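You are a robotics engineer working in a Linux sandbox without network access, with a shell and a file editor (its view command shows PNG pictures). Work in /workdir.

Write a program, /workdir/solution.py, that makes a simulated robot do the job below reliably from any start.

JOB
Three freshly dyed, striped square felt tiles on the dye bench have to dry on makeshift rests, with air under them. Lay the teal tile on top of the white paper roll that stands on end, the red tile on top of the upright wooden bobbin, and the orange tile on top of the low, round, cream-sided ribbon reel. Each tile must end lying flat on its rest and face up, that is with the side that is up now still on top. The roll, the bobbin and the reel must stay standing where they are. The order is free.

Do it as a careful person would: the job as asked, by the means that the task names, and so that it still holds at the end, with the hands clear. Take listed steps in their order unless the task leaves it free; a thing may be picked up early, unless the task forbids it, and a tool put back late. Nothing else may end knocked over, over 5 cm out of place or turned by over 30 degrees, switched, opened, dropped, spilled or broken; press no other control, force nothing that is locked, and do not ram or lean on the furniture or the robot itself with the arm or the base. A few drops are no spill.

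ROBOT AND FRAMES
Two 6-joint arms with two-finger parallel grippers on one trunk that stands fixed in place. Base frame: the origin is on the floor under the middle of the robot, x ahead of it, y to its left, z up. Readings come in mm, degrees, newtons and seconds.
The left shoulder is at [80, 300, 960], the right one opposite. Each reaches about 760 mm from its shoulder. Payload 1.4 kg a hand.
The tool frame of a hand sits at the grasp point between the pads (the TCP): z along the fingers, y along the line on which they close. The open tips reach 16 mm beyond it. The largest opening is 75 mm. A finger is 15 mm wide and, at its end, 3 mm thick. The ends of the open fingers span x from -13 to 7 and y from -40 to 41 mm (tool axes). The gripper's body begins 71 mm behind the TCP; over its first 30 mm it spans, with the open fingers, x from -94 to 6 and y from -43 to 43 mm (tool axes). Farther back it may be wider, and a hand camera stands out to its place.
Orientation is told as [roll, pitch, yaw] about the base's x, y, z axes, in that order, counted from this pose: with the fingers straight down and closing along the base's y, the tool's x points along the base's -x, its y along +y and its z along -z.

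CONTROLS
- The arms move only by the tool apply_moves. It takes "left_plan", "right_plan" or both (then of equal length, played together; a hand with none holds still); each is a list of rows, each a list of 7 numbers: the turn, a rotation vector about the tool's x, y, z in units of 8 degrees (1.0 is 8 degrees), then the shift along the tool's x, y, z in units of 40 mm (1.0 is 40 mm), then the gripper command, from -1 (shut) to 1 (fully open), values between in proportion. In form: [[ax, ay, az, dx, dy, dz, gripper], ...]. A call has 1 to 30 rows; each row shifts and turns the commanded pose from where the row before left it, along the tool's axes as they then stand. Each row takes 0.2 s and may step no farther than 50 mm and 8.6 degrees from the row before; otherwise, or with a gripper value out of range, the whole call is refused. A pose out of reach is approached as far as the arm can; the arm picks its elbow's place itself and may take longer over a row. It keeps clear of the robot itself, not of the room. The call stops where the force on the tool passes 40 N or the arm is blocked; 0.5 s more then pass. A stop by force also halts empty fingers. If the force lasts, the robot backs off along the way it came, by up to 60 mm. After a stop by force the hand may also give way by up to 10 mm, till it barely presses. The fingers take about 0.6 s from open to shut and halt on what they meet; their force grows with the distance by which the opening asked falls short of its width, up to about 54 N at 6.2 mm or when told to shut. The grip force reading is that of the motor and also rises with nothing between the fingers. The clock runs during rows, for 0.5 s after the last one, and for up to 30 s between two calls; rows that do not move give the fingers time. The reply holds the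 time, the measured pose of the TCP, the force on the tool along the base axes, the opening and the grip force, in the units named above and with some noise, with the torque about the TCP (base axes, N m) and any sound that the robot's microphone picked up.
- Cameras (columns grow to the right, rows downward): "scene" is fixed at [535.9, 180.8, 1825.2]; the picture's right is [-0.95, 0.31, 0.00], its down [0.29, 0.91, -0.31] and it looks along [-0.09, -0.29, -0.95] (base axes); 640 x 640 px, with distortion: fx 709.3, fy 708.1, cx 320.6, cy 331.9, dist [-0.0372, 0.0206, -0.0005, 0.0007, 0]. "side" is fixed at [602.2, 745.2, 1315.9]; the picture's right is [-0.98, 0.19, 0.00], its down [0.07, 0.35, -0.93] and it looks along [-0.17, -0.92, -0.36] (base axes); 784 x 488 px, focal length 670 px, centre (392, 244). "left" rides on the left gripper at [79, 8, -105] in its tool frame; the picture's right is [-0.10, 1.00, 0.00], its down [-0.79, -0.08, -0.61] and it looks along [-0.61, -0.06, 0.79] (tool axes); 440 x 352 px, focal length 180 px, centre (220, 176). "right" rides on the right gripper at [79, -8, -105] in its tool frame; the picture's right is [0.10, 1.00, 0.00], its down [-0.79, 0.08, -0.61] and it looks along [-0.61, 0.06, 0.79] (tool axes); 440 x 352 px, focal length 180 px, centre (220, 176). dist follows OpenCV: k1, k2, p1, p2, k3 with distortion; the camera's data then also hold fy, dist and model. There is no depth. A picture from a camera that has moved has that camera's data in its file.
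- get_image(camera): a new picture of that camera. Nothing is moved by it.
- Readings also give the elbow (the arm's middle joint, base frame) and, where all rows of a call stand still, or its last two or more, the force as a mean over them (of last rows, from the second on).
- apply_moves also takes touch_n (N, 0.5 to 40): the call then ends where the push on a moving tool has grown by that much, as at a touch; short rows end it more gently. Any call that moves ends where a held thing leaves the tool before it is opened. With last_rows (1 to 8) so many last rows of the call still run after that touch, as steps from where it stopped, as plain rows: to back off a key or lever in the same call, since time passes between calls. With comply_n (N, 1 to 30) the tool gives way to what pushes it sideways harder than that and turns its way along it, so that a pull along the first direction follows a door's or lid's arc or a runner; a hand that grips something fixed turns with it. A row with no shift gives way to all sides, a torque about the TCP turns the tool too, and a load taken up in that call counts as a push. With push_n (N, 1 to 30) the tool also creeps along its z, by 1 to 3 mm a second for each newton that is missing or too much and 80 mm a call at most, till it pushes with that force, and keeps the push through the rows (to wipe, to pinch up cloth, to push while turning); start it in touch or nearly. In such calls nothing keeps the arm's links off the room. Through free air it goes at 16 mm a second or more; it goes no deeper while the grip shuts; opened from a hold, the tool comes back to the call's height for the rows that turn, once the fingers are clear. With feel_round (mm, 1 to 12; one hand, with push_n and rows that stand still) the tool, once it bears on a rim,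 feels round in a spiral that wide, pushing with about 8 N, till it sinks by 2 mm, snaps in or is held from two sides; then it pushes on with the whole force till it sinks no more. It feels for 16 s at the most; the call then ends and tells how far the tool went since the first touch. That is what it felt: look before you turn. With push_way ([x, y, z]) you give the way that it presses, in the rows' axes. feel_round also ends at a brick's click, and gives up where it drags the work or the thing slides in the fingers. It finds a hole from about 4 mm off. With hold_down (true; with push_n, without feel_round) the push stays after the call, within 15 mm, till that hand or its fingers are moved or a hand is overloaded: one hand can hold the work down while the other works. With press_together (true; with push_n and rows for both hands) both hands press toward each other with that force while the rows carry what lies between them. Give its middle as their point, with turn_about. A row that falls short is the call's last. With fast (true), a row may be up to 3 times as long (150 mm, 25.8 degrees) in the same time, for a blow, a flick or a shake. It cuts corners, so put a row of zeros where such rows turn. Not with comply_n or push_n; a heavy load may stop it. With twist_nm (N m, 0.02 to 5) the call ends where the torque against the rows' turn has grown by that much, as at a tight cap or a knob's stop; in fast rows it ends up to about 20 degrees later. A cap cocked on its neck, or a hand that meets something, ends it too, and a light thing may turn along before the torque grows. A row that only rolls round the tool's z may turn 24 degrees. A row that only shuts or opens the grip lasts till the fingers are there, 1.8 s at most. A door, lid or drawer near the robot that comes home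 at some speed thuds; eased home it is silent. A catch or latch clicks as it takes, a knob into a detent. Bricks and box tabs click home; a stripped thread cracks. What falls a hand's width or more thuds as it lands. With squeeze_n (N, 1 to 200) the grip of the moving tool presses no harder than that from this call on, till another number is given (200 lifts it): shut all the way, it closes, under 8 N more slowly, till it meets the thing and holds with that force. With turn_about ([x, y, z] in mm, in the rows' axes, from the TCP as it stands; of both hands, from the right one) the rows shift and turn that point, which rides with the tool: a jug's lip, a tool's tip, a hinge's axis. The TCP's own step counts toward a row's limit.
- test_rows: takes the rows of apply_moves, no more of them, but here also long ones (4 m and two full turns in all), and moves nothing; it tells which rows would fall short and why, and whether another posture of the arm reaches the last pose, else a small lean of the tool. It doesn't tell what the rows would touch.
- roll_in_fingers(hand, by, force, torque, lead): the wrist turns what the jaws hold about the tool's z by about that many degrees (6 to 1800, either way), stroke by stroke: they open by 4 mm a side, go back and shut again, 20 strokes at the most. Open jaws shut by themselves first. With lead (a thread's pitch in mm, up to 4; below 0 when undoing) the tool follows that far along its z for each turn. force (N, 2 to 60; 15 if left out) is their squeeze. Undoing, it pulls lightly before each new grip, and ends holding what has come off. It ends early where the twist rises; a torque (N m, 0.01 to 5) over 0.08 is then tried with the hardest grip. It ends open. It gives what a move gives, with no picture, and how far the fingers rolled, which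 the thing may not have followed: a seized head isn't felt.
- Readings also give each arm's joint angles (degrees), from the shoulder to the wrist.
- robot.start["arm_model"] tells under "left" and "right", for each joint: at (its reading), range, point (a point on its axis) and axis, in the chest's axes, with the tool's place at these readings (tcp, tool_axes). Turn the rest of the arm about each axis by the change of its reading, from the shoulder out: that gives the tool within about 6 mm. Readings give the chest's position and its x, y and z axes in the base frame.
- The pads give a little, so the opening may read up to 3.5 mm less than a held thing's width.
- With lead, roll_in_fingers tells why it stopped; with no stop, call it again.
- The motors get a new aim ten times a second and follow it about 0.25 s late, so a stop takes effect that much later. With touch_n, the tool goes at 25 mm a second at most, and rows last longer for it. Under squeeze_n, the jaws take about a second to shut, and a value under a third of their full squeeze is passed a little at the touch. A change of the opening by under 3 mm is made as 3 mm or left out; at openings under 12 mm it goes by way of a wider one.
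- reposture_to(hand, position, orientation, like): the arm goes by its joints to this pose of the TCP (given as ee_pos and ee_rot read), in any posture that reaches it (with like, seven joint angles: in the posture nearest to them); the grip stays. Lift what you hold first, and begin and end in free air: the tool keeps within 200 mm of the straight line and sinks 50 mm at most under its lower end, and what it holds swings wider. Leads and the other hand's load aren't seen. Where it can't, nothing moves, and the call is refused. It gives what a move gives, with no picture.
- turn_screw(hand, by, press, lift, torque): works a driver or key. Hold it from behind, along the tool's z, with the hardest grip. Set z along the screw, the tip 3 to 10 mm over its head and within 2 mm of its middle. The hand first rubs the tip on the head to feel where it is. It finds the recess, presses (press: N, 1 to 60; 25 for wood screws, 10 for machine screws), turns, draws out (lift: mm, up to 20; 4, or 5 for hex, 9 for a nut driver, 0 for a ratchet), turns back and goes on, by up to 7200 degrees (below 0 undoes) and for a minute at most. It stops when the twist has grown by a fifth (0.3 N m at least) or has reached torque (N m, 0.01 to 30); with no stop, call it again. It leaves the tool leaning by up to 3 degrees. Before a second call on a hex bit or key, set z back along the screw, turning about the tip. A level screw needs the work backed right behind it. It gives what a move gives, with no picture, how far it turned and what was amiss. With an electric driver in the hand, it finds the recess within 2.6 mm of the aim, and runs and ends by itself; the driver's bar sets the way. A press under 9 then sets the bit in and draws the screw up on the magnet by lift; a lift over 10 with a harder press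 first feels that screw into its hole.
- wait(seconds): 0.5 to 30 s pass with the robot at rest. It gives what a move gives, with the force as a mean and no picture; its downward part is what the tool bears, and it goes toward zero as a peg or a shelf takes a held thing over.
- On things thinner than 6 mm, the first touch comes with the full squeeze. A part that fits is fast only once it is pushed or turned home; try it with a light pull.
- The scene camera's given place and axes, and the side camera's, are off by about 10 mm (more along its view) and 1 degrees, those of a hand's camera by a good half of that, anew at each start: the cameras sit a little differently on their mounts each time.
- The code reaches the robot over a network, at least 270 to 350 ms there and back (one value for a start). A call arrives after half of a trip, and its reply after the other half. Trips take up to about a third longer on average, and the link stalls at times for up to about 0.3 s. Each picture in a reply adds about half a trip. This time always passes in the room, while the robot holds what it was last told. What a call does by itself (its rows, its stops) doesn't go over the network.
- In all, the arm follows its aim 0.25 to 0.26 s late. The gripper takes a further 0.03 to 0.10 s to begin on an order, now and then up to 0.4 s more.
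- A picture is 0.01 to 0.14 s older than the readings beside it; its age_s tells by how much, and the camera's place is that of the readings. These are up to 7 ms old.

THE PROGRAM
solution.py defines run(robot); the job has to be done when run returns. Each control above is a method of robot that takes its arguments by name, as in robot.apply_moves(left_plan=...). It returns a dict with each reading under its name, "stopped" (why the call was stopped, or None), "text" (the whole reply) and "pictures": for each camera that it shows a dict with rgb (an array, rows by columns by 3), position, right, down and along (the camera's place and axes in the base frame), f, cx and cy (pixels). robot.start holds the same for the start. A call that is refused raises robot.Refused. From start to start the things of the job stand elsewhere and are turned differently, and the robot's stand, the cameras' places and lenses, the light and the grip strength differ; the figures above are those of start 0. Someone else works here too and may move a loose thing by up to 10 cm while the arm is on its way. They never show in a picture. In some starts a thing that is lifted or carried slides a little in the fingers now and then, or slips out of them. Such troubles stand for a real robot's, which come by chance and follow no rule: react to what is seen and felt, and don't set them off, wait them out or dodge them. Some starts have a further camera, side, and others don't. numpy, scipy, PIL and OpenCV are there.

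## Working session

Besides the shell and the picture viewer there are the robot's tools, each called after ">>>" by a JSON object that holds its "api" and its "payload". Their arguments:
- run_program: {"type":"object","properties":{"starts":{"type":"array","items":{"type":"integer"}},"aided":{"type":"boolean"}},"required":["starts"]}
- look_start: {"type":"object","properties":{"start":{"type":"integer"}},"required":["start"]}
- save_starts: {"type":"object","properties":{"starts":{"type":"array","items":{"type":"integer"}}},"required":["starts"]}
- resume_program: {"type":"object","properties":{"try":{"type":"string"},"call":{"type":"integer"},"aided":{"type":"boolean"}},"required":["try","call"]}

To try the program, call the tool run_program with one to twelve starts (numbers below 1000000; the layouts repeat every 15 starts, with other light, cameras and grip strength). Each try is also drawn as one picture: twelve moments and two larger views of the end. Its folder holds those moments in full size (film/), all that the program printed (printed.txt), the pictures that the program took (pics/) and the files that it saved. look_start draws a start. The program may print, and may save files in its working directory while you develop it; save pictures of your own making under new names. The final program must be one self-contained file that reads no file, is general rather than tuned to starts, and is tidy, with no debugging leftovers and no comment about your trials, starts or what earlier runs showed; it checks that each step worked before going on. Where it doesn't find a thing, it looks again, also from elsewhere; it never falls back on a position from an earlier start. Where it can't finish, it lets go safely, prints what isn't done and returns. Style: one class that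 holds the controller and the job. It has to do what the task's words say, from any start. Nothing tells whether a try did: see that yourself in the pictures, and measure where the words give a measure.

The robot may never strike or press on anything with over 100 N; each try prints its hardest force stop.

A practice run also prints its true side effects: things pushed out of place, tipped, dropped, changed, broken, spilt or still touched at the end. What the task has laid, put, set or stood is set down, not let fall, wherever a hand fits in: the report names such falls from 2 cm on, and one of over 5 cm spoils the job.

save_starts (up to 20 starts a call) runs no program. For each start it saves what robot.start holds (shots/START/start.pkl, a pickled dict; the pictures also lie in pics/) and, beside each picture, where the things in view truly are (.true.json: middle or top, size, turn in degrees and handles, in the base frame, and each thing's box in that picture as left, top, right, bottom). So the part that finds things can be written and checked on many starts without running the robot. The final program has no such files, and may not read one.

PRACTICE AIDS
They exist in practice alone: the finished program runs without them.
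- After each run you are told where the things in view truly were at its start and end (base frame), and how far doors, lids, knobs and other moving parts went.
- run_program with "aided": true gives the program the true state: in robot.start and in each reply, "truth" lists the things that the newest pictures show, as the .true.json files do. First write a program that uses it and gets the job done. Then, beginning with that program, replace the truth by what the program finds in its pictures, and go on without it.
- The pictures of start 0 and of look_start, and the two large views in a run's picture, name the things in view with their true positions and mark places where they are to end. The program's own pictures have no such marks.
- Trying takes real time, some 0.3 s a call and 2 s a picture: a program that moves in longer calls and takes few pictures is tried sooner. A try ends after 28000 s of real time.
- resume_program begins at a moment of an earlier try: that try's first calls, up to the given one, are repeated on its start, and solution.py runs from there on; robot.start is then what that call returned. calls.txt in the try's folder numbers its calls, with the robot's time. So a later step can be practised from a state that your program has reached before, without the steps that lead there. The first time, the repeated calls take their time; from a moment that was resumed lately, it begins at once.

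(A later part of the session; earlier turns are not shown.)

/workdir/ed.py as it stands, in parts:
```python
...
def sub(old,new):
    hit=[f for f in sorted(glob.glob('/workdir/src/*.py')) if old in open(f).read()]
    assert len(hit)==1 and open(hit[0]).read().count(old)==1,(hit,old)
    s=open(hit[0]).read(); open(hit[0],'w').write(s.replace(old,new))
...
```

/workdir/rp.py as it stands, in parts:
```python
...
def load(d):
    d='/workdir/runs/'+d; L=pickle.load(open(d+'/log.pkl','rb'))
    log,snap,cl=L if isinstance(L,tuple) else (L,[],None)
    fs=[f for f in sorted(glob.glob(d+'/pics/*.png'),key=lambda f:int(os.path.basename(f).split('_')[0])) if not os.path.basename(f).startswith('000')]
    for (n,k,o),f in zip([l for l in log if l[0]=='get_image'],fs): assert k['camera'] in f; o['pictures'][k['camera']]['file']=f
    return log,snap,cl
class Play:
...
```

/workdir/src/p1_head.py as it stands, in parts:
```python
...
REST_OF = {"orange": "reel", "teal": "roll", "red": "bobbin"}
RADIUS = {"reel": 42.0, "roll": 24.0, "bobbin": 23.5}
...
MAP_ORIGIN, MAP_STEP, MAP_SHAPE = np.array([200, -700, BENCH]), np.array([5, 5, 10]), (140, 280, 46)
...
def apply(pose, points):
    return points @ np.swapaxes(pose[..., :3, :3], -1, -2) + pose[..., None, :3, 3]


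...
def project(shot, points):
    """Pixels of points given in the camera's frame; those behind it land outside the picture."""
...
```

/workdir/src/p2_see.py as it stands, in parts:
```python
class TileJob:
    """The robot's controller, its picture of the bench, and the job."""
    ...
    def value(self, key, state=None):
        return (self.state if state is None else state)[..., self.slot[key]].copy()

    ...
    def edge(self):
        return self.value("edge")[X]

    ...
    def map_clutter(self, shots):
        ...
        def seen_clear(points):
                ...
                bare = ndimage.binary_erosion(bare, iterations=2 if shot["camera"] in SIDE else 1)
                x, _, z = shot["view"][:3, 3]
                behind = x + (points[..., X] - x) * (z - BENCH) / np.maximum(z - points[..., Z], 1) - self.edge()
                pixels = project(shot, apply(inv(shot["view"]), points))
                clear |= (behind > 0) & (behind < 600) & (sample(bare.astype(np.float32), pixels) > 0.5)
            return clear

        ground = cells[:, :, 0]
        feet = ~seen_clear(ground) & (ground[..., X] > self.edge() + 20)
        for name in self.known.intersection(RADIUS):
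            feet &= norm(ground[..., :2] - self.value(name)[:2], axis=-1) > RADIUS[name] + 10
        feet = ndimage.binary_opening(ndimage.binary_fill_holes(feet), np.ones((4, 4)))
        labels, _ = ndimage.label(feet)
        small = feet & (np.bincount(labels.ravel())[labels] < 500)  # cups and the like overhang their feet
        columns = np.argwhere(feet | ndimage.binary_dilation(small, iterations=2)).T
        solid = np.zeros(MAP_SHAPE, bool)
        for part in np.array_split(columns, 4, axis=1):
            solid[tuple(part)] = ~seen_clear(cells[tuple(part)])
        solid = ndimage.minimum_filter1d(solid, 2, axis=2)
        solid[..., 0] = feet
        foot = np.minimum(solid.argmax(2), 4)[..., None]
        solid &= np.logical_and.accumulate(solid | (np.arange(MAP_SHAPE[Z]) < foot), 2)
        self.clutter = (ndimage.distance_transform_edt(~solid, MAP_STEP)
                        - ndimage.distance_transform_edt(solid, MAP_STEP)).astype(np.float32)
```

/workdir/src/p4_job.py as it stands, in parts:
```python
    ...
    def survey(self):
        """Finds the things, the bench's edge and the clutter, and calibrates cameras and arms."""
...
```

```bash
cd /workdir && cat src/p4_job.py; cat src/dev.py; cat mk.sh ed.py
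```

```text
    # ------------------------------------------------------------------------------- planning
    # A plan holds the hand and which finger is up; where the tile's middle lies from the grasp
    # point (ahead, beside) and its turn there; and the place, heading and tilt of both handovers.

    def pinch_poses(self, plan):
        far_corner = HALF * (abs(cos(plan["turn"])) + abs(sin(plan["turn"])))
        return tipping((plan["x"], plan["y"], LYING), plan, plan["pinch_heading"], plan["pinch_tilt"],
                       far_corner, plan["pinch_heading"] / 2)

    def lay_poses(self, plan):
        """The three tool poses of laying the tile, and the tile's pose in the end."""
        rest, heading = REST_OF[plan["tile"]], plan["lay_heading"]
        x, y, z = self.value(rest)[:3]
        middle = x + plan["off_x"], y + plan["off_y"], z + THICK / 2
        far_rim = RADIUS[rest] - plan["off_x"] * cos(heading) - plan["off_y"] * sin(heading)
        return (*tipping(middle, plan, heading, plan["lay_tilt"], far_rim, heading + plan["veer"]),
                shift(*middle) @ spin(Z, heading + plan["turn"]))

    def pinch_cost(self, plan):
        hand, tile = plan["hand"], plan["tile"]
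        x, y, _, _, _, yaw = self.value(tile)
        tipped, around, clear = self.pinch_poses(plan)
        way = [shift(x + share * (plan["x"] - x), y + share * (plan["y"] - y), LYING) @ spin(Z, yaw + 0 * plan["turn"])
               for share in (0.35, 0.7, 1)]
        pad = apply(inv(way[-1]) @ around, np.array([[-3.0, 0, 0]]))[..., 0, :2]
        cost = 0.5 * self.tile_cost(way, (tile, "bench")) + abs(plan["y"] - y) / 60
        cost += crowding(1.5 * (plan["x"] - self.edge() - 11)) + crowding(HALF + 3 - abs(pad)).sum(-1)
        cost += self.pose_cost(hand, around, LOOSE, [tile]) + self.pose_cost(hand, clear, AJAR, [tile])
        for tool in (around, shift(0, 0, 25) @ clear):
            cost += crowding(tile_gap(way[-1], apply(tool, hand_points(AJAR))).min(-1))
        return cost + strain(self.joints_for(hand, shift(0, 0, 25) @ tipped)) + (plan["pinch_tilt"] / 25) ** 2

    def lay_cost(self, plan):
        hand, tile, rest = plan["hand"], plan["tile"], REST_OF[plan["tile"]]
        tipped, around, clear, laid = self.lay_poses(plan)
        slanted = tipped @ grip_axes(plan["up"]) @ shift(plan["ahead"], plan["beside"], 0) @ spin(Z, plan["turn"])
        cost = 2 * self.tile_cost([slanted, laid], (tile, rest))
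        cost += self.pose_cost(hand, around, plan["release"], [tile]) + self.pose_cost(hand, clear, plan["release"], [tile])
        cost += crowding(tile_gap(laid, apply(around, hand_points(plan["release"]))).min(-1))
        cost += crowding(tile_gap(laid, apply(shift(0, 0, plan["release"] / 2 + 3) @ clear,
                                              hand_points(plan["release"]))).min(-1))
        cost += strain(self.joints_for(hand, shift(0, 0, HOVER) @ tipped))
        return cost + (plan["off_x"] ** 2 + plan["off_y"] ** 2) / 16 + (plan["lay_tilt"] / 18) ** 2

    def make_plan(self, tile, slide, grips=tuple(itertools.product(SIDE, (1, -1)))):
        """Chooses the grasp together with the way to lay the tile; with `slide`, also where to draw it."""
        x, y, _, _, _, yaw = self.value(tile)
        ranges = {"ahead": (25, 70), "beside": (-50, 50), "pinch_heading": (-85, 85), "pinch_tilt": (4, 32), **LAY_RANGES}
        if slide:
            ranges.update(x=(self.edge() + 17, self.edge() + 30), y=(y - 120, y + 120))
        options = []
        for hand, up in grips:
            def whole(values):
                return {"tile": tile, "hand": hand, "up": up, "x": x, "y": y,
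                        "turn": yaw - values["pinch_heading"], **values}

            cost, best = minimise(lambda values: self.pinch_cost(whole(values)) + self.lay_cost(whole(values)),
                                  ranges, self.rng)
            options.append({**whole(best), "cost": cost})
        return min(options, key=lambda plan: plan["cost"])

    def plan_stroke(self, plan):
        """Chooses the hand, its posture and the spot on the tile for drawing the tile to its place."""
        tile = plan["tile"]
        middle = self.value(tile)[:2]
        way = np.array([plan["x"], plan["y"]]) - middle
        options = []
        for hand in SIDE:
            def cost(values):
                spot = np.stack([values["dx"], values["dy"]], -1)
                on_tile = apply(spin(Z, -self.value(tile)[5]), np.c_[spot, 0 * spot[:, 0]])
                total = 3 * crowding(HALF - 5 - abs(on_tile).max(-1)) + ((spot @ [way[Y], -way[X]]) / norm(way) / 8) ** 2
                total += 0.3 * crowding(plan["x"] + values["dx"] + 0.25 * way[X] - self.edge() - 12)
                for share in (0, 0.5, 1):
                    tool = pointing(hand, *(middle + spot + share * way).T, BENCH + THICK, values["lean"], values["roll"])
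                    total += self.pose_cost(hand, tool, SHUT, (tile, "bench"), margin=8)
                    total += strain(self.joints_for(hand, shift(0, 0, HOVER) @ tool))
                total += (values["lean"] / 25) ** 2 + np.maximum(values["lean"] - 25, 0) + (values["roll"] / 120) ** 2
                return total + 0.7 * (hand != plan["hand"])

            ranges = {"dx": (-60, 60), "dy": (-60, 60), "lean": (0, 36), "roll": (-110, 110)}
            options.append((*minimise(cost, ranges, self.rng, rounds=12, size=60), hand))
        return min(options, key=lambda option: option[0])

    # -------------------------------------------------------------------------------- the job

    def lookouts(self, hand):
        """Tool poses high over the front of the bench: two that look across it, one along its edge."""
        side = SIDE[hand]
        return [shift(350, 190 * side, 1040) @ spin(Z, -15 * side) @ spin(Y, -12) @ DOWN,
                shift(360, 240 * side, 1120) @ spin(Y, -35) @ DOWN,
                shift(420, 200 * side, 1010) @ spin(Y, -8) @ spin(Z, -100 * side) @ DOWN]

    def survey(self):
        """Finds the things, the bench's edge and the clutter, and calibrates cameras and arms."""
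        for hand in SIDE:
            self.line(hand, shift(-15, 0, 110) @ self.tool(hand), 30)
            self.anchor(hand)
            self.swing(hand, [PARKED], WIDE)
        shots = self.look("scene")
        for hand in SIDE:
            own = []
            for tool in self.lookouts(hand):
                self.swing(hand, [solve_arm(hand, tool)])
                own.append(self.look(*["scene"] * (len(own) == 2), hand)[-1])
                own[-1]["view"] = self.camera(own[-1])
            if "edge" not in self.known:
                self.find_edge(own[-1:])
                self.fit(own[-1:])
            self.find_fingers(hand, own)
            self.swing(hand, [PARKED])
            shots += own
        shots[0]["view"] = self.camera(shots[0])
        self.map_clutter(shots)

    def has_moved(self, tile, before):
        change = self.value(tile) - before
        return tile not in self.known or norm(change[:2]) > 7 or abs(sin(2 * change[5])) > sin(12)

    def stroke(self, plan):
        """Presses the shut fingertips on the tile and draws it toward its place at the edge."""
        tile, before = plan["tile"], self.value(plan["tile"])
        cost, spot, hand = self.plan_stroke(plan)
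        if cost > 60:
            raise Setback("no fingertip can reach it")

        def fingertips(x, y, z):
            return pointing(hand, x, y, z, spot["lean"], spot["roll"])

        def over_tile(height):
            return fingertips(*self.value(tile)[:3] + [spot["dx"], spot["dy"], THICK / 2 + height])

        def tip():
            return tip_of(self.tool(hand))

        self.travel(hand, over_tile(HOVER - 10), SHUT)
        self.look("scene", hand)
        if self.has_moved(tile, before):
            return
        self.line(hand, over_tile(10), 10)
        self.line(hand, over_tile(-10), 5, push=np.zeros(3))
        trail = np.zeros(3)
        for _ in range(5):
            way, start = np.array([*[plan["x"], plan["y"]] - self.value(tile)[:2], 0]), tip()
            way[X] = max(way[X], self.edge() + 10 - start[X])
            if -3 < way[X] < 4 and abs(way[Y]) < 8:
                break
            goal = start + trail + way * (1 if norm(way) < 20 else 1 - 4 / norm(way))
            self.line(hand, fingertips(*goal), 4, start=fingertips(*start + trail),
                      push=PULL * way / norm(way) - [0, 0, PRESS])
            trail = np.clip(goal - tip(), -12, 12) * [1, 1, 0]
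            self.assume(tile, self.value(tile) + [*0.85 * (tip() - start)[:2], 0, 0, 0, 0], [10, 10, 0, 0, 0, 5])
            self.look("scene", hand)
            if tile not in self.known or abs(apply(inv(self.pose(tile)), tip()[None])).max() > HALF - 3:
                break
        self.line(hand, fingertips(*tip() + [0, 0, HOVER]), 8)
        self.doubt(tile, [3, 3, 0, 0, 0, 2])
        self.look("scene", hand)

    def bring_to_edge(self, tile):
        """Strokes the tile until it overhangs the bench well; gives the plan for taking it from there."""
        wish, wished_at = None, None
        for attempt in range(6):
            self.require(tile, REST_OF[tile])
            x, y, _, _, _, yaw = self.value(tile)
            if wish is None or abs(sin(2 * (yaw - wished_at))) > sin(20) or abs(y - wish["y"]) > 125:
                wish, wished_at = self.make_plan(tile, slide=True), yaw
            if x < self.edge() + 35:
                plan = self.make_plan(tile, slide=False, grips=[(wish["hand"], wish["up"])])
                if plan["cost"] < wish["cost"] + 1 + attempt:
                    return plan
            self.stroke(wish)
        raise Setback("it could not be drawn to the edge")

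    def pinch(self, plan):
        """Slips the fingers around the overhang, tips the tile up and grips it."""
        hand, tile, before = plan["hand"], plan["tile"], self.value(plan["tile"])

        def fresh_poses():
            self.look("scene", hand)
            if self.has_moved(tile, before):
                raise Setback("it has moved")
            plan["x"], plan["y"], _, _, _, yaw = self.value(tile)
            plan["turn"] = yaw - plan["pinch_heading"]
            return self.pinch_poses(plan)

        self.travel(hand, shift(0, 0, HOVER) @ self.pinch_poses(plan)[2], AJAR)
        self.settle(hand, fresh_poses()[2])
        tipped, around, clear = fresh_poses()
        if apart(self.tool(hand), clear) > 4:
            self.settle(hand, clear)
        self.settle(hand, around, 7)
        self.line(hand, shift(0, 0, 5) @ tipped, 5, opening=LOOSE)
        self.grip(hand, SHUT)
        self.held = plan
        self.assume(tile, [plan["ahead"], plan["beside"], 0, 0, 0, plan["turn"]], [4, 4, 0.5, 1, 1, 3])
        self.line(hand, shift(0, 0, 25) @ tipped, 10)

    def check_hold(self):
        """Looks how the tile sits in the fingers, and plans the laying anew if that calls for it."""
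        plan = self.held
        hand, tile = plan["hand"], plan["tile"]
        if not self.grips_something(hand):
            raise Setback("it is not in the fingers")
        self.doubt(tile, [2, 2, 0, 0, 0, 2])
        self.look("scene", hand)
        plan["ahead"], plan["beside"], _, _, _, plan["turn"] = self.value(tile)
        now = float(self.lay_cost(plan))
        if now > plan.get("lay_cost", -1) + 1:
            cost, best = minimise(lambda values: self.lay_cost({**plan, **values}), LAY_RANGES, self.rng, rounds=20)
            plan.update(best if cost < now - 0.7 else {}, lay_cost=min(cost + 0.7, now))
        return self.lay_poses(plan)

    def grips_something(self, hand):
        return self.opening[hand] == SHUT and self.width[hand] > 1.2

    def lay(self):
        """Carries the tile over its rest, sets it on the far rim and lowers its near side."""
        plan = self.held
        hand, tile = plan["hand"], plan["tile"]
        for _ in range(8):
            tipped, around, clear, laid = self.check_hold()
            miss = (self.tool(hand) - tipped)[:3, 3]
            if norm(miss[:2]) > 15 or norm(turn_of(inv(tipped) @ self.tool(hand))) > 8:
                self.travel(hand, shift(0, 0, HOVER) @ tipped)
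            elif norm(miss[:2]) > 5 or miss[Z] > 20:
                if norm(miss[:2]) > 2:
                    self.line(hand, shift(0, 0, miss[Z]) @ tipped, 8)
                self.settle(hand, shift(0, 0, 12) @ tipped, 7)
            else:
                break
        else:
            raise Setback("it could not be brought over its rest")
        self.line(hand, tipped, 3)
        if not self.grips_something(hand):
            raise Setback("it is not in the fingers")
        self.let_go(around, clear, laid)
        self.look("scene", hand)
        if not self.is_laid(tile):
            raise Setback("it does not lie flat on its rest")

    def let_go(self, around, clear, laid):
        plan, self.held = self.held, None
        hand = plan["hand"]
        self.assume(plan["tile"], values_of(laid), [5, 5, 3, 3, 3, 5])
        self.grip(hand, LOOSE)
        self.line(hand, around, 3, opening=plan["release"])
        if apart(self.tool(hand), around) > 2:
            self.line(hand, around, 3)
        self.line(hand, clear, 5)
        self.line(hand, shift(0, 0, HOVER) @ clear, 12)

    def is_laid(self, tile):
        rest = REST_OF[tile]
        off = self.value(tile) - self.value(rest) - [0, 0, THICK / 2, 0, 0, 0]
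        return (tile in self.standing() and norm(off[:2]) < RADIUS[rest] - 4
                and abs(off[Z]) < 6 and norm(off[3:5]) < 6)

    def require(self, *names):
        """Looks again, from more and more places, until these things are found."""
        for hand in SIDE:
            for tool in self.lookouts(hand):
                if self.known.issuperset(names):
                    return
                self.travel(hand, tool)
                self.look("scene", hand)
        if not self.known.issuperset(names):
            raise Setback(f"not found: {', '.join(set(names) - self.known)}")

    def recover(self):
        """Takes stock after a step that has failed."""
        if self.held and not self.grips_something(self.held["hand"]):
            tile, self.held = self.held["tile"], None
            self.assume(tile, [0] * 6, [0] * 6)
            self.known.discard(tile)
        for hand in SIDE:
            if self.tool(hand)[Z, 3] < BENCH + 30 and self.opening[hand] == SHUT:
                self.line(hand, shift(0, 0, HOVER) @ self.tool(hand), 10)
            self.anchor(hand)
        self.look("scene")

    def run(self):
        self.survey()
        for tile in REST_OF:
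            for _ in range(3):
                try:
                    if not self.held:
                        self.pinch(self.bring_to_edge(tile))
                    self.lay()
                    break
                except Setback as setback:
                    print(f"The {tile} tile: {setback}.")
                    self.recover()
                    if self.is_laid(tile):
                        break
        for hand in SIDE:
            self.park(hand)
        self.look("scene")
        for tile, rest in REST_OF.items():
            if not self.is_laid(tile):
                print(f"Not done: the {tile} tile does not lie on the {rest}.")


def run(robot):
    TileJob(robot).run()


# ---- development wrapper
import pickle, sys, time, traceback, zlib
np.set_printoptions(precision=1, suppress=True, linewidth=200)
DBG = None; SNAP = []; TIMES = {}
def dbg(*a): print(*a, file=DBG or sys.stdout, flush=True)
TRUE = {'spare till roll': 'roll', 'wooden bobbin': 'bobbin', 'ribbon reel': 'reel'}
class Rec:
    def __init__(s, r): s.r = r; s.start = r.start; s.Refused = r.Refused; s.log = [('start', {}, r.start)]; s.truth = None; s.last = r.start; s.n = 0
    def __getattr__(s, name):
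        def f(**k):
            s.n += 1
            t0 = time.time()
            try: out = getattr(s.r, name)(**k); TIMES.setdefault(k.get('camera', name), []).append(time.time() - t0)
            except s.Refused as e: dbg('REFUSED', name, e); s.log.append((name, k, str(e))); raise
            o = dict(out)
            if 'pictures' in o: o['pictures'] = {c: {**p, 'rgb': None} for c, p in o['pictures'].items()}
            s.log.append((name, k, o))
            if name == 'get_image':
                if k['camera'] == 'scene': s.truth = out.get('truth')
            else:
                s.last = out
                odd = [key for key in out if key not in s.start and key not in ('truth',) and 'mean' not in key and 'joints allow' not in key]
                if out['stopped'] or odd: dbg('  !!', s.n, out['stopped'], {key: out[key] for key in odd})
            return out
        return f
class Dev(TileJob):
    def look(s, *hands):
        SNAP.append((len(s.robot.log), hands, pickle.dumps({k: v for k, v in s.__dict__.items() if k not in ('robot', 'clutter')})))
        t = time.process_time(); shots = super().look(*hands); T = s.robot.truth; out = []
        T = (T['things'] if isinstance(T, dict) else T) or []
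        for n in THINGS:
            if n not in s.known: out.append(n + ' ?'); continue
            v = values_of(s.pose(n)); c = [a for a in T if TRUE.get(a['name']) == n or (n in REST_OF and a['name'] == 'felted coaster')]
            if c:
                a = min(c, key=lambda a: norm(a['centre'] - v[:3])); e = v[:3] - a['centre']
                out.append(f"{n[:3]}{'*' * s.is_held(n)} {e[0]:.0f},{e[1]:.0f}" + (f",{e[2]:.0f}" if n in REST_OF and abs(e[2]) > .5 else '') + f" ({s.sighted[n]:.1f})")
            else: out.append(f"{n[:3]}{'*' * s.is_held(n)} @{v[0]:.0f},{v[1]:.0f} ({s.sighted[n]:.1f})")
        dbg(f"  look{len(SNAP) - 1} {''.join(h[0] for h in hands)}", ' '.join(out), f"edge {s.edge():.1f} ({s.sighted['edge']:.1f}) {time.process_time() - t:.1f}s")
        return shots
    def follow(s, hand, path, opening=None, push=None):
        super().follow(hand, path, opening, push)
        dbg(f"    mv#{s.robot.n} {hand[0]} n{len(path)} to", s.tool(hand, path[-1])[:3, 3], 'err', (s.tool(hand) - s.tool(hand, path[-1]))[:3, 3], 'w', s.width[hand], 'F', s.robot.last[hand + '_ft_force'])
    def assume(s, name, values, spread):
        dbg('  assume', name, np.array(values, float)); super().assume(name, values, spread)
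    def make_plan(s, *a, **k):
        t = time.process_time(); p = super().make_plan(*a, **k); dbg('PLAN', fmt(p), f'{time.process_time() - t:.1f}s'); return p
    def plan_stroke(s, *a, **k):
        p = super().plan_stroke(*a, **k); dbg('STROKE', *[fmt(x) if isinstance(x, dict) else x for x in p]); return p
    def survey(s):
        super().survey()
        for key in s.slot:
            if key not in THINGS: dbg(key, s.value(key), s.spread(key))
def fmt(p): return ' '.join(f'{k}={v:.1f}' if isinstance(v, float) else f'{v}' for k, v in p.items())
def run(robot):
    global DBG
    DBG = open('dbg.txt', 'w'); r = Rec(robot); job = Dev(r); t = time.time()
    try: job.run()
    except Exception: dbg(traceback.format_exc()); print('EXC')
    dbg('END time', r.last['time_s'], 'real', round(time.time() - t), 'cpu', round(time.process_time()), {k: (len(v), round(sum(v))) for k, v in TIMES.items()})
    pickle.dump((r.log, SNAP, None if job.clutter is None else job.clutter.astype(np.float16)), open('log.pkl', 'wb'))
cd /workdir; cat src/p1_head.py src/p2_see.py src/p3_move.py src/p4_job.py > core.py; cat core.py src/dev.py > devsol.py
if [ "$1" = final ]; then cp core.py solution.py; else cp devsol.py solution.py; fi
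import glob,re
def sub(old,new):
    hit=[f for f in sorted(glob.glob('/workdir/src/*.py')) if old in open(f).read()]
    assert len(hit)==1 and open(hit[0]).read().count(old)==1,(hit,old)
    s=open(hit[0]).read(); open(hit[0],'w').write(s.replace(old,new))
def fn(name,new):
    "replace a function or method in the p*.py files"
    n=0
    for f in sorted(glob.glob('/workdir/src/p*.py')):
        L=open(f).read().split('\n'); ind=len(new)-len(new.lstrip(' ')) if new else 4
        for i,l in enumerate(L):
            if l.startswith(' '*ind+'def '+name+'('):
                j=i+1
                while j<len(L) and (not L[j].strip() or L[j].startswith(' '*(ind+1))): j+=1
                while not L[j-1].strip(): j-=1
                L[i:j+(not new)]=new.rstrip('\n').split('\n') if new else []; open(f,'w').write('\n'.join(L)); n+=1; break
    assert n==1,(name,n)
```

```bash
cd /workdir && ls runs && cat rp.py lg.py tt.py t6.py && ls runs/013_start0 runs/013_start0/film && cat runs/013_start0/printed.txt
```

```text
002_start0
005_start0
005_start20
005_start7
006_start0
007_start0
008_start0
009_start0
010_start0
011_start0
011_start6
011_start8
012_start0
013_start0
013_start13
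013_start4
tmp
from devsol import *
import glob,os
def load(d):
    d='/workdir/runs/'+d; L=pickle.load(open(d+'/log.pkl','rb'))
    log,snap,cl=L if isinstance(L,tuple) else (L,[],None)
    fs=[f for f in sorted(glob.glob(d+'/pics/*.png'),key=lambda f:int(os.path.basename(f).split('_')[0])) if not os.path.basename(f).startswith('000')]
    for (n,k,o),f in zip([l for l in log if l[0]=='get_image'],fs): assert k['camera'] in f; o['pictures'][k['camera']]['file']=f
    return log,snap,cl
class Play:
    class Refused(Exception): pass
    def __init__(s,log,i=1): s.log=log; s.i=i; s.start=log[0][2]
    def __getattr__(s,name):
        def f(**k):
            n,kk,o=s.log[s.i]; s.i+=1; assert n==name,(n,name)
            if n=='get_image': p=o['pictures'][k['camera']]; o={**o,'pictures':{k['camera']:{**p,'rgb':cv2.imread(p['file'])[...,::-1].copy()}}}
            return o
        return f
def at(run,k,cls=Dev):
    log,snap,cl=run; i,hands,st=snap[k]; j=cls(Rec(Play(log,i))); j.__dict__.update(pickle.loads(st)); j.clutter=None if cl is None else cl.astype(np.float32); return j,hands
def draw(j,shot,sc=1.5):
    im=(255*(shot['rgb'][...,::-1]/255)**.7).astype(np.uint8); im=cv2.resize(im,None,fx=sc,fy=sc,interpolation=cv2.INTER_CUBIC)
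    for n in j.known:
        o=j.outline(shot,n)
        if o:
            px,f=trace(shot,'wood' if n=='edge' else n,o[1],o[2],3)[:2]
            for p,ok in zip(o[1][::2],f[::2]): cv2.circle(im,tuple(np.round((p+.5)*sc-.5).astype(int)),1,(0,255,0) if ok else (255,0,255),-1)
    return im
def show(d,ks,cols=2):
    run=load(d); ims=[]
    for k in ks:
        j,h=at(run,k); shots=j.look(*h); row=[]
        c=project(shots[0],apply(inv(j.camera(shots[0])),(j.tool(h[-1])@shift(0,0,30))[None,:3,3] if h[-1] in SIDE else np.array([[600,0,900.]])))[0]
        row.append(cv2.getRectSubPix(draw(j,shots[0],1.1),(330,352),tuple(float(v) for v in c*1.1)))
        row.append(draw(j,shots[-1],1) if h[-1] in SIDE else np.zeros((352,440,3),np.uint8)); ims.append(np.hstack(row)); cv2.putText(ims[-1],str(k),(3,15),0,.6,(0,255,255))
    while len(ims)%cols: ims.append(ims[0]*0)
    cv2.imwrite('/workdir/v/a.png',np.vstack([np.hstack(ims[i:i+cols]) for i in range(0,len(ims),cols)]))
if __name__=='__main__': show(sys.argv[1],list(map(int,sys.argv[2:])))
import sys,re
# compact log: lg.py run from to [keep-names]
L=open(f'/workdir/runs/{sys.argv[1]}/dbg.txt').read().split('\n'); a,b=int(sys.argv[2]),int(sys.argv[3]); keep=sys.argv[4].split(',') if len(sys.argv)>4 else None; k=-1
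for l in L:
    m=re.match(r'  look(\d+)',l)
    if m: k=int(m[1])
    if not a<=k<=b or l.startswith("('") : continue
    if m and keep: l=m[0]+' '+' '.join(x for x in re.findall(r'\w{3}\*? \S+ \(\S+\)',l) if x[:3] in keep)
    l=re.sub(r' F \[.*','',l); l=re.sub(r'\s+',' ',l); l=re.sub(r'(\d\d)\.\d?',r'\1',l)
    if keep and 'nomv' in keep and ('mv#' in l or 'assume' in l): continue
    print(l)
from rp import *
# truth changes over a run
log,snap,_=load(sys.argv[1]); last={}; idx={i:k for k,(i,_,_) in enumerate(snap)}
for i,(n,k,o) in enumerate(log):
    if n=='get_image' and k['camera']=='scene':
        T=o['truth']; T=T['things'] if isinstance(T,dict) else T; c=0; out=[]
        for a in T:
            nm=TRUE.get(a['name'])
            if a['name']=='felted coaster': nm=['teal','red','orange'][c]; c+=1
            if nm and (len(sys.argv)<3 or nm in sys.argv[2]):
                v=[int(x) for x in (*a['centre'],a['yaw'],a['tilt'])]
                if last.get(nm,v)!=v: out.append(f'{nm} {v}')
                last[nm]=v
        if out: print(idx.get(i),*out)
from rp import *
ims=[]
for s in (0,6,8):
    log,_,_=load(f'011_start{s}'); j=TileJob(Play(log)); t=time.time(); j.survey()
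    print(round(time.time()-t),*[j.value((h,'mount')) for h in SIDE],*[j.value((h,'tool')) for h in SIDE],j.value('bobbin')[:2],j.edge())
    h=(j.clutter<0).sum(2); ims.append(cv2.resize(cv2.applyColorMap((np.sqrt(h/46)*255).astype(np.uint8)[::-1,::-1],cv2.COLORMAP_JET),(480,240),interpolation=0))
cv2.imwrite('v/a.png',np.hstack(ims))
runs/013_start0:
calls.txt
dbg.txt
film
film.png
log.pkl
pics
printed.txt
solution.py

runs/013_start0/film:
00_0s.png
01_58s.png
02_127s.png
03_187s.png
04_265s.png
05_310s.png
06_378s.png
07_420s.png
08_451s.png
09_475s.png
10_510s.png
11_532s.png
The teal tile: it could not be brought over its rest.
The teal tile: it could not be brought over its rest.
The teal tile: it could not be brought over its rest.
The red tile: it could not be brought over its rest.
Not done: the red tile does not lie on the bobbin.
```

View /workdir/start0/pics/000_scene.png

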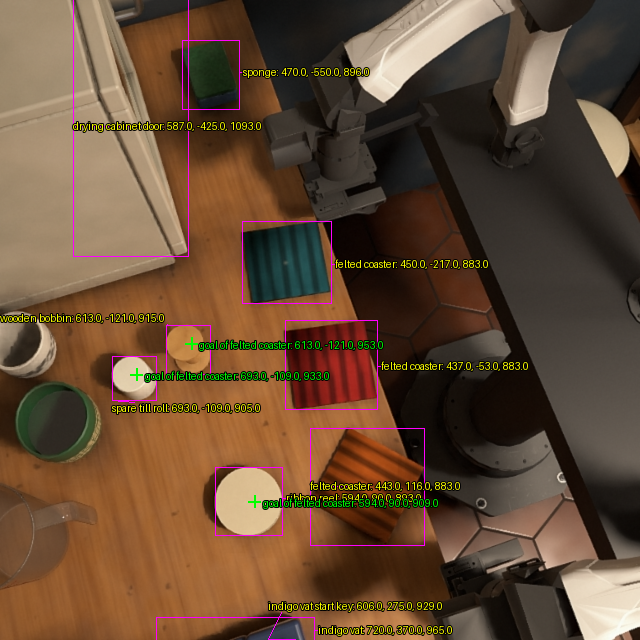

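```bash
cd /workdir && cat > t6.py <<'EOF'
from rp import *
import pickle,os
class S(TileJob):
    def map_clutter(s,shots): s.shots=shots
def get(r):
    f=f'/workdir/v/survey_{r}.pkl'
    if not os.path.exists(f):
        log,_,_=load(r); j=S(Play(log)); j.survey(); d=dict(j.__dict__); del d['robot']; pickle.dump((d,log[0][2]),open(f,'wb'))
    d,st=pickle.load(open(f,'rb')); j=TileJob.__new__(TileJob); j.__dict__.update(d); return j,st
if __name__=='__main__':
    ims=[]
    for r in sys.argv[1:]:
        j,st=get(r); t=time.time(); j.map_clutter(j.shots); print(round(time.time()-t,1),j.edge())
        row=[]
        for lev in (0,3,5,8,12,25):
            im=cv2.cvtColor((np.where(j.clutter[:,:,lev]<0,60,230)).astype(np.uint8),cv2.COLOR_GRAY2BGR); im=cv2.resize(im,None,fx=2,fy=2,interpolation=0)
            for n in RADIUS: c=(j.value(n)[:2]-MAP_ORIGIN[:2])/2.5; cv2.circle(im,(int(c[1]),int(c[0])),int(RADIUS[n]/2.5),(255,0,0),1)
            T=st['truth']; T=T['things'] if isinstance(T,dict) else T
            y0=[a for a in T if a['name']=='indigo vat'][0]['centre'][1]-370; e=380 if j.edge()>355 else 330
            c=(np.array([e+410,y0-70])-MAP_ORIGIN[:2])/2.5; cv2.circle(im,(int(c[1]),int(c[0])),18,(0,200,0),1)
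            c=(np.array([e+192,y0-260])-MAP_ORIGIN[:2])/2.5; cv2.rectangle(im,(int(c[1]),int(c[0])),(0,300),(0,0,255),1)
            c=(np.array([e+195,y0+225])-MAP_ORIGIN[:2])/2.5; cv2.rectangle(im,(int(c[1]),int(c[0])),(600,300),(0,0,255),1)
            im=im[::-1,::-1][:220,60:500].copy(); cv2.putText(im,f'{r} z{lev*10}',(3,212),0,.4,(0,0,255)); row.append(im)
        ims.append(np.vstack([np.hstack(row[:3]),np.hstack(row[3:])]))
    cv2.imwrite('v/a.png',np.vstack(ims))
EOF
sh mk.sh; python3 t6.py 013_start0 013_start4
```

```text
0.8 381.5278584946454
0.8 380.3069086560008
```

View /workdir/v/a.png

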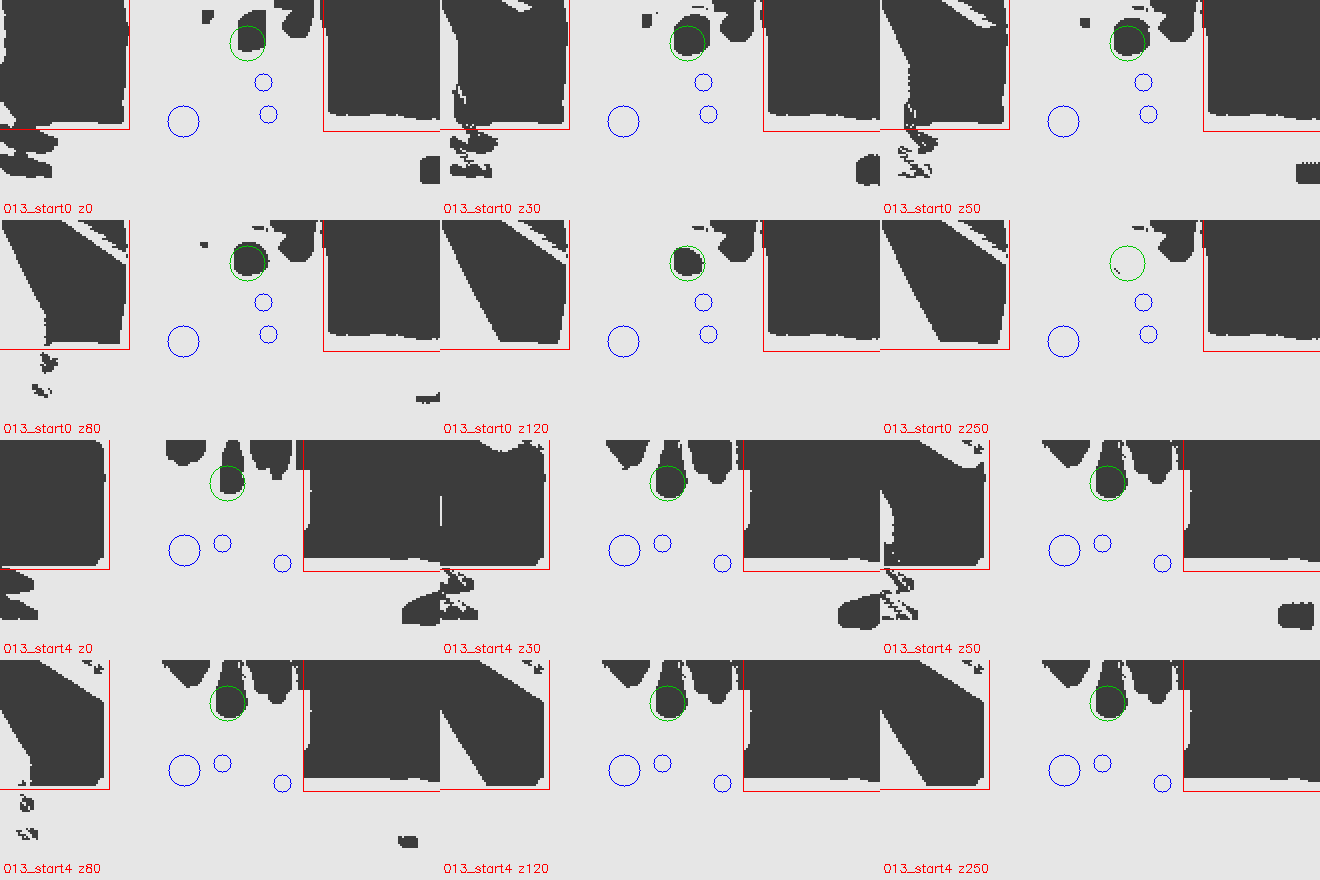

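```bash
cd /workdir && cat > t7.py <<'EOF'
from t6 import *
j,st=get(sys.argv[1]); ims=[]
T=st['truth']; T=T['things'] if isinstance(T,dict) else T
y0=[a for a in T if a['name']=='indigo vat'][0]['centre'][1]-370; e=380 if j.edge()>355 else 330
for a in T:
    if 'cabinet' in a['name']: print(a)
for sh in j.shots:
    im=(255*(sh['rgb'][...,::-1]/255)**.7).astype(np.uint8).copy(); print(sh['view'][:3,3])
    bare = ndimage.binary_closing(sh["wood"] + sum(sh[name] for name in REST_OF))
    cv2.drawContours(im,cv2.findContours(bare.astype(np.uint8),cv2.RETR_LIST,cv2.CHAIN_APPROX_NONE)[0],-1,(0,255,0),1)
    P=np.array([[e+192,y0-260,880],[e+192,y0-260,1310],[e+192,y0-260,880],[e+192,y0-560,880],[e+192,y0-260,880],[e+500,y0-260,880]])
    p=project(sh,apply(inv(sh['view']),P)).astype(np.int32); cv2.polylines(im,[p],False,(0,0,255),1)
    ims.append(cv2.resize(im,(440,352)) if sh['camera']=='scene' else im)
ims+=[ims[0]*0]*2
cv2.imwrite('v/a.png',np.vstack([np.hstack(ims[1:4]),np.hstack(ims[4:7]),np.hstack([ims[0]]+ims[7:])]))
EOF
python3 t7.py 013_start4
```

```text
{'name': 'drying cabinet door', 'centre': [587.0, -375.0, 1093.0], 'handles': [[542.0, -516.0, 1100.0]], 'moves': 'turns', 'axis': [0.0, 0.0, -1.0], 'pivot': [588.0, -210.0, 880.0], 'now': 0.0, 'shut_open': [0.0, 105.0]}
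[ 552.7  -35.5 1838.2]
[ 247.1  221.3 1128.5]
[ 225.3  247.  1160.7]
[ 428.4  276.2 1125. ]
[ 245.6 -222.6 1130.1]
[ 224.2 -245.1 1162.9]
[ 424.7 -284.  1123.2]
```

View /workdir/v/a.png

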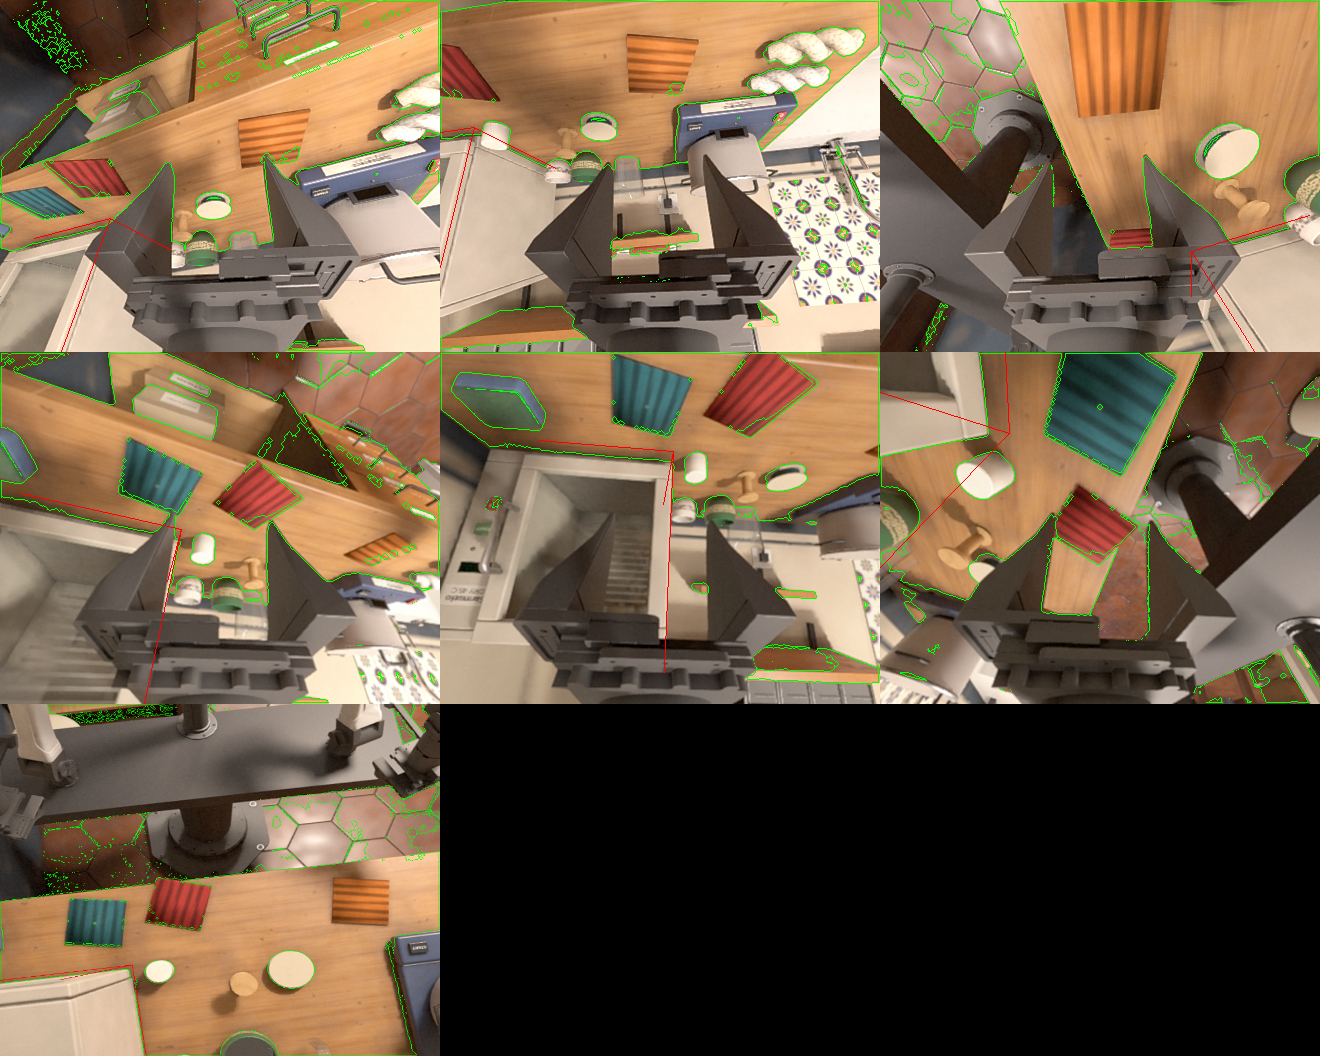

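```bash
cd /workdir && cat > e.py <<'EOF'
from ed import *
sub('''        feet = ~seen_clear(ground) & (ground[..., X] > self.edge() + 20)
''','''        feet = ~(seen_clear(ground) & seen_clear(cells[:, :, 2])) & (ground[..., X] > self.edge() + 35)
''')
sub('''        labels, _ = ndimage.label(feet)
        small = feet & (np.bincount(labels.ravel())[labels] < 500)  # cups and the like overhang their feet
        columns = np.argwhere(feet | ndimage.binary_dilation(small, iterations=2)).T
''','''        slim = feet & ~ndimage.maximum_filter(ndimage.minimum_filter(feet, 27), 33)
        overhang = ndimage.distance_transform_edt(~slim, MAP_STEP[X]) < 21  # cups widen upward
        columns = np.argwhere(feet | overhang).T
''')
sub('''        solid[..., 0] = feet
        foot = np.minimum(solid.argmax(2), 4)[..., None]
''','''        foot = np.minimum(solid.argmax(2), 8)[..., None]
''')
EOF
python3 e.py; sh mk.sh; python3 t6.py 013_start0 013_start13; python3 lg.py 013_start13 21 28 tea,rol,bob,ree,red,ora
```

```text
1.0 381.5278584946454
0.9 381.4585997226216
 look21 ora 2,-1,-1 (1.0) tea 2,-1 (0.9) red 2,-1 (0.9) ree 2,-1 (0.0) rol 2,-0 (1.0) bob 2,-1 (0.8)
PLAN teal left 1 x=402 y=-245 turn=83 ahead=37 beside=39 pinch_heading=-84 pinch_tilt=18 lay_heading=-13 lay_tilt=9.0 off_x=-9.7 off_y=4.2 release=40 veer=48 cost=19 0.6s
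 mv#86 r n12 to [ 188 -346 985] err [ 0.1 -1.7 -0. ] w 0.0
 mv#88 l n36 to [ 318 -174 923 ] err [-0.3 0.2 -1.7] w 44
 look22 ora 2,-1,-1 (1.0) tea 2,-2 (1.0) red 1,-1 (1.0) ree 2,-2 (0.0) rol 2,-1 (1.0) bob 2,-1 (0.8)
 mv#91 l n5 to [ 318 -174 883 ] err [ 0.7 -0.5 -0.5] w 44
 look23 ora 2,-1,-1 (1.0) tea 2,-2 (1.0) red 2,-1 (1.0) ree 2,-2 (0.0) rol 2,-1 (1.0) bob 2,-1 (0.8)
 mv#94 l n9 to [ 359 -212 883 ] err [3.2 0.6 3.4] w 44
 mv#95 l n2 to [ 359 -212 883 ] err [ 0.3 -0.7 0. ] w 44
 mv#96 l n9 to [ 360 -218 919] err [ 0.9 0.8 -7.3] w 15
 assume teal [37 39 0. 0. 0. 83]
 mv#98 l n4 to [ 360 -218 939] err [ 0.8 1.1 -4.9] w 3.4
 look24 ora 2,-2,-1 (1.0) tea* 0,-4,-7 (0.8) red 2,-1 (1.0) ree 2,-2 (0.0) rol 2,-1 (1.0) bob 2,-2 (0.9)
 mv#102 l n32 to [ 559 -177 984] err [ 0.7 1.1 -1.6] w 3.4
 assume roll [ 605 -142 930 0. 0. 0. ]
 assume roll [ 605 -142 930 0. 0. 0. ]
 look25 ora 2,-2,-1 (1.0) tea* 3,-2,-4 (1.0) red 2,-2 (0.9) ree 2,-2 (0.0) rol -7,2 (1.0) bob 3,-2 (0.7)
 mv#105 l n3 to [ 550 -172 986] err [ 1. 0.4 -11] w 3.4
 mv#106 l n4 to [ 550 -172 956] err [-1.1 -1.4 -2.8] w 3.4
 mv#107 l n2 to [ 550 -172 956] err [ 1.4 1.7 -1.9] w 3.4
 mv#108 l n2 to [ 550 -172 956] err [ 0.7 -1.9 4.1] w 3.4
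 look26 ora 2,-2,-1 (1.0) tea* 3,-3,-4 (0.9) red 2,-2 (0.9) ree 2,-2 (0.0) rol -8,2 (0.4) bob 3,-2 (1.0)
 mv#111 l n6 to [ 548 -172 944] err [1.2 0.3 2.8] w 3.4
 assume teal [ 598 -144 933 0. 0. 72]
 mv#113 l n6 to [ 547 -171 933 ] err [1.4 0.8 1.4] w 41
 mv#114 l n2 to [ 547 -171 933 ] err [1. 0.6 1. ] w 41
 mv#115 l n13 to [ 492 -164 933 ] err [ 0.3 0.8 -2.9] w 41
 mv#116 l n5 to [ 492 -164 973 ] err [1.3 0.2 1. ] w 41
 look27 ora 2,-2,-1 (1.0) tea 3,-1 (1.0) red 2,-2 (0.9) ree 2,-2 (0.0) rol -8,2 (0.0) bob 3,-2 (1.0)
PLAN red left 1 x=409 y=-55 turn=-58 ahead=60 beside=-17 pinch_heading=18 pinch_tilt=29 lay_heading=-65 lay_tilt=12 off_x=0.8 off_y=1.5 release=39 veer=21 cost=11 3.9s
STROKE 1.4674702447171648 dx=23 dy=-0.6 lean=16 roll=41 right
 mv#120 l n33 to [188 346 989] err [0.6 0.5 1.4] w 41
 mv#121 r n21 to [513 -63 930] err [ 0.1 -0.4 1.3] w 0.0
 look28 ora 2,-2,-1 (1.0) tea 3,-2 (0.9) red 1,-2 (0.7) ree 2,-3 (0.0) rol -9,2 (0.0) bob 2,-2 (1.0)
 mv#124 r n3 to [512 -64 910] err [ 0.3 -1. 0.2] w 0.0
 mv#125 r n6 to [512 -64 890] err [ 0.8 0.5 11] w 0.0
 mv#126 r n22 to [432 -61 902] err [ 1.3 -0.3 0.3] w 0.0
 assume red [426 -56 883 0. 0. -39]
```

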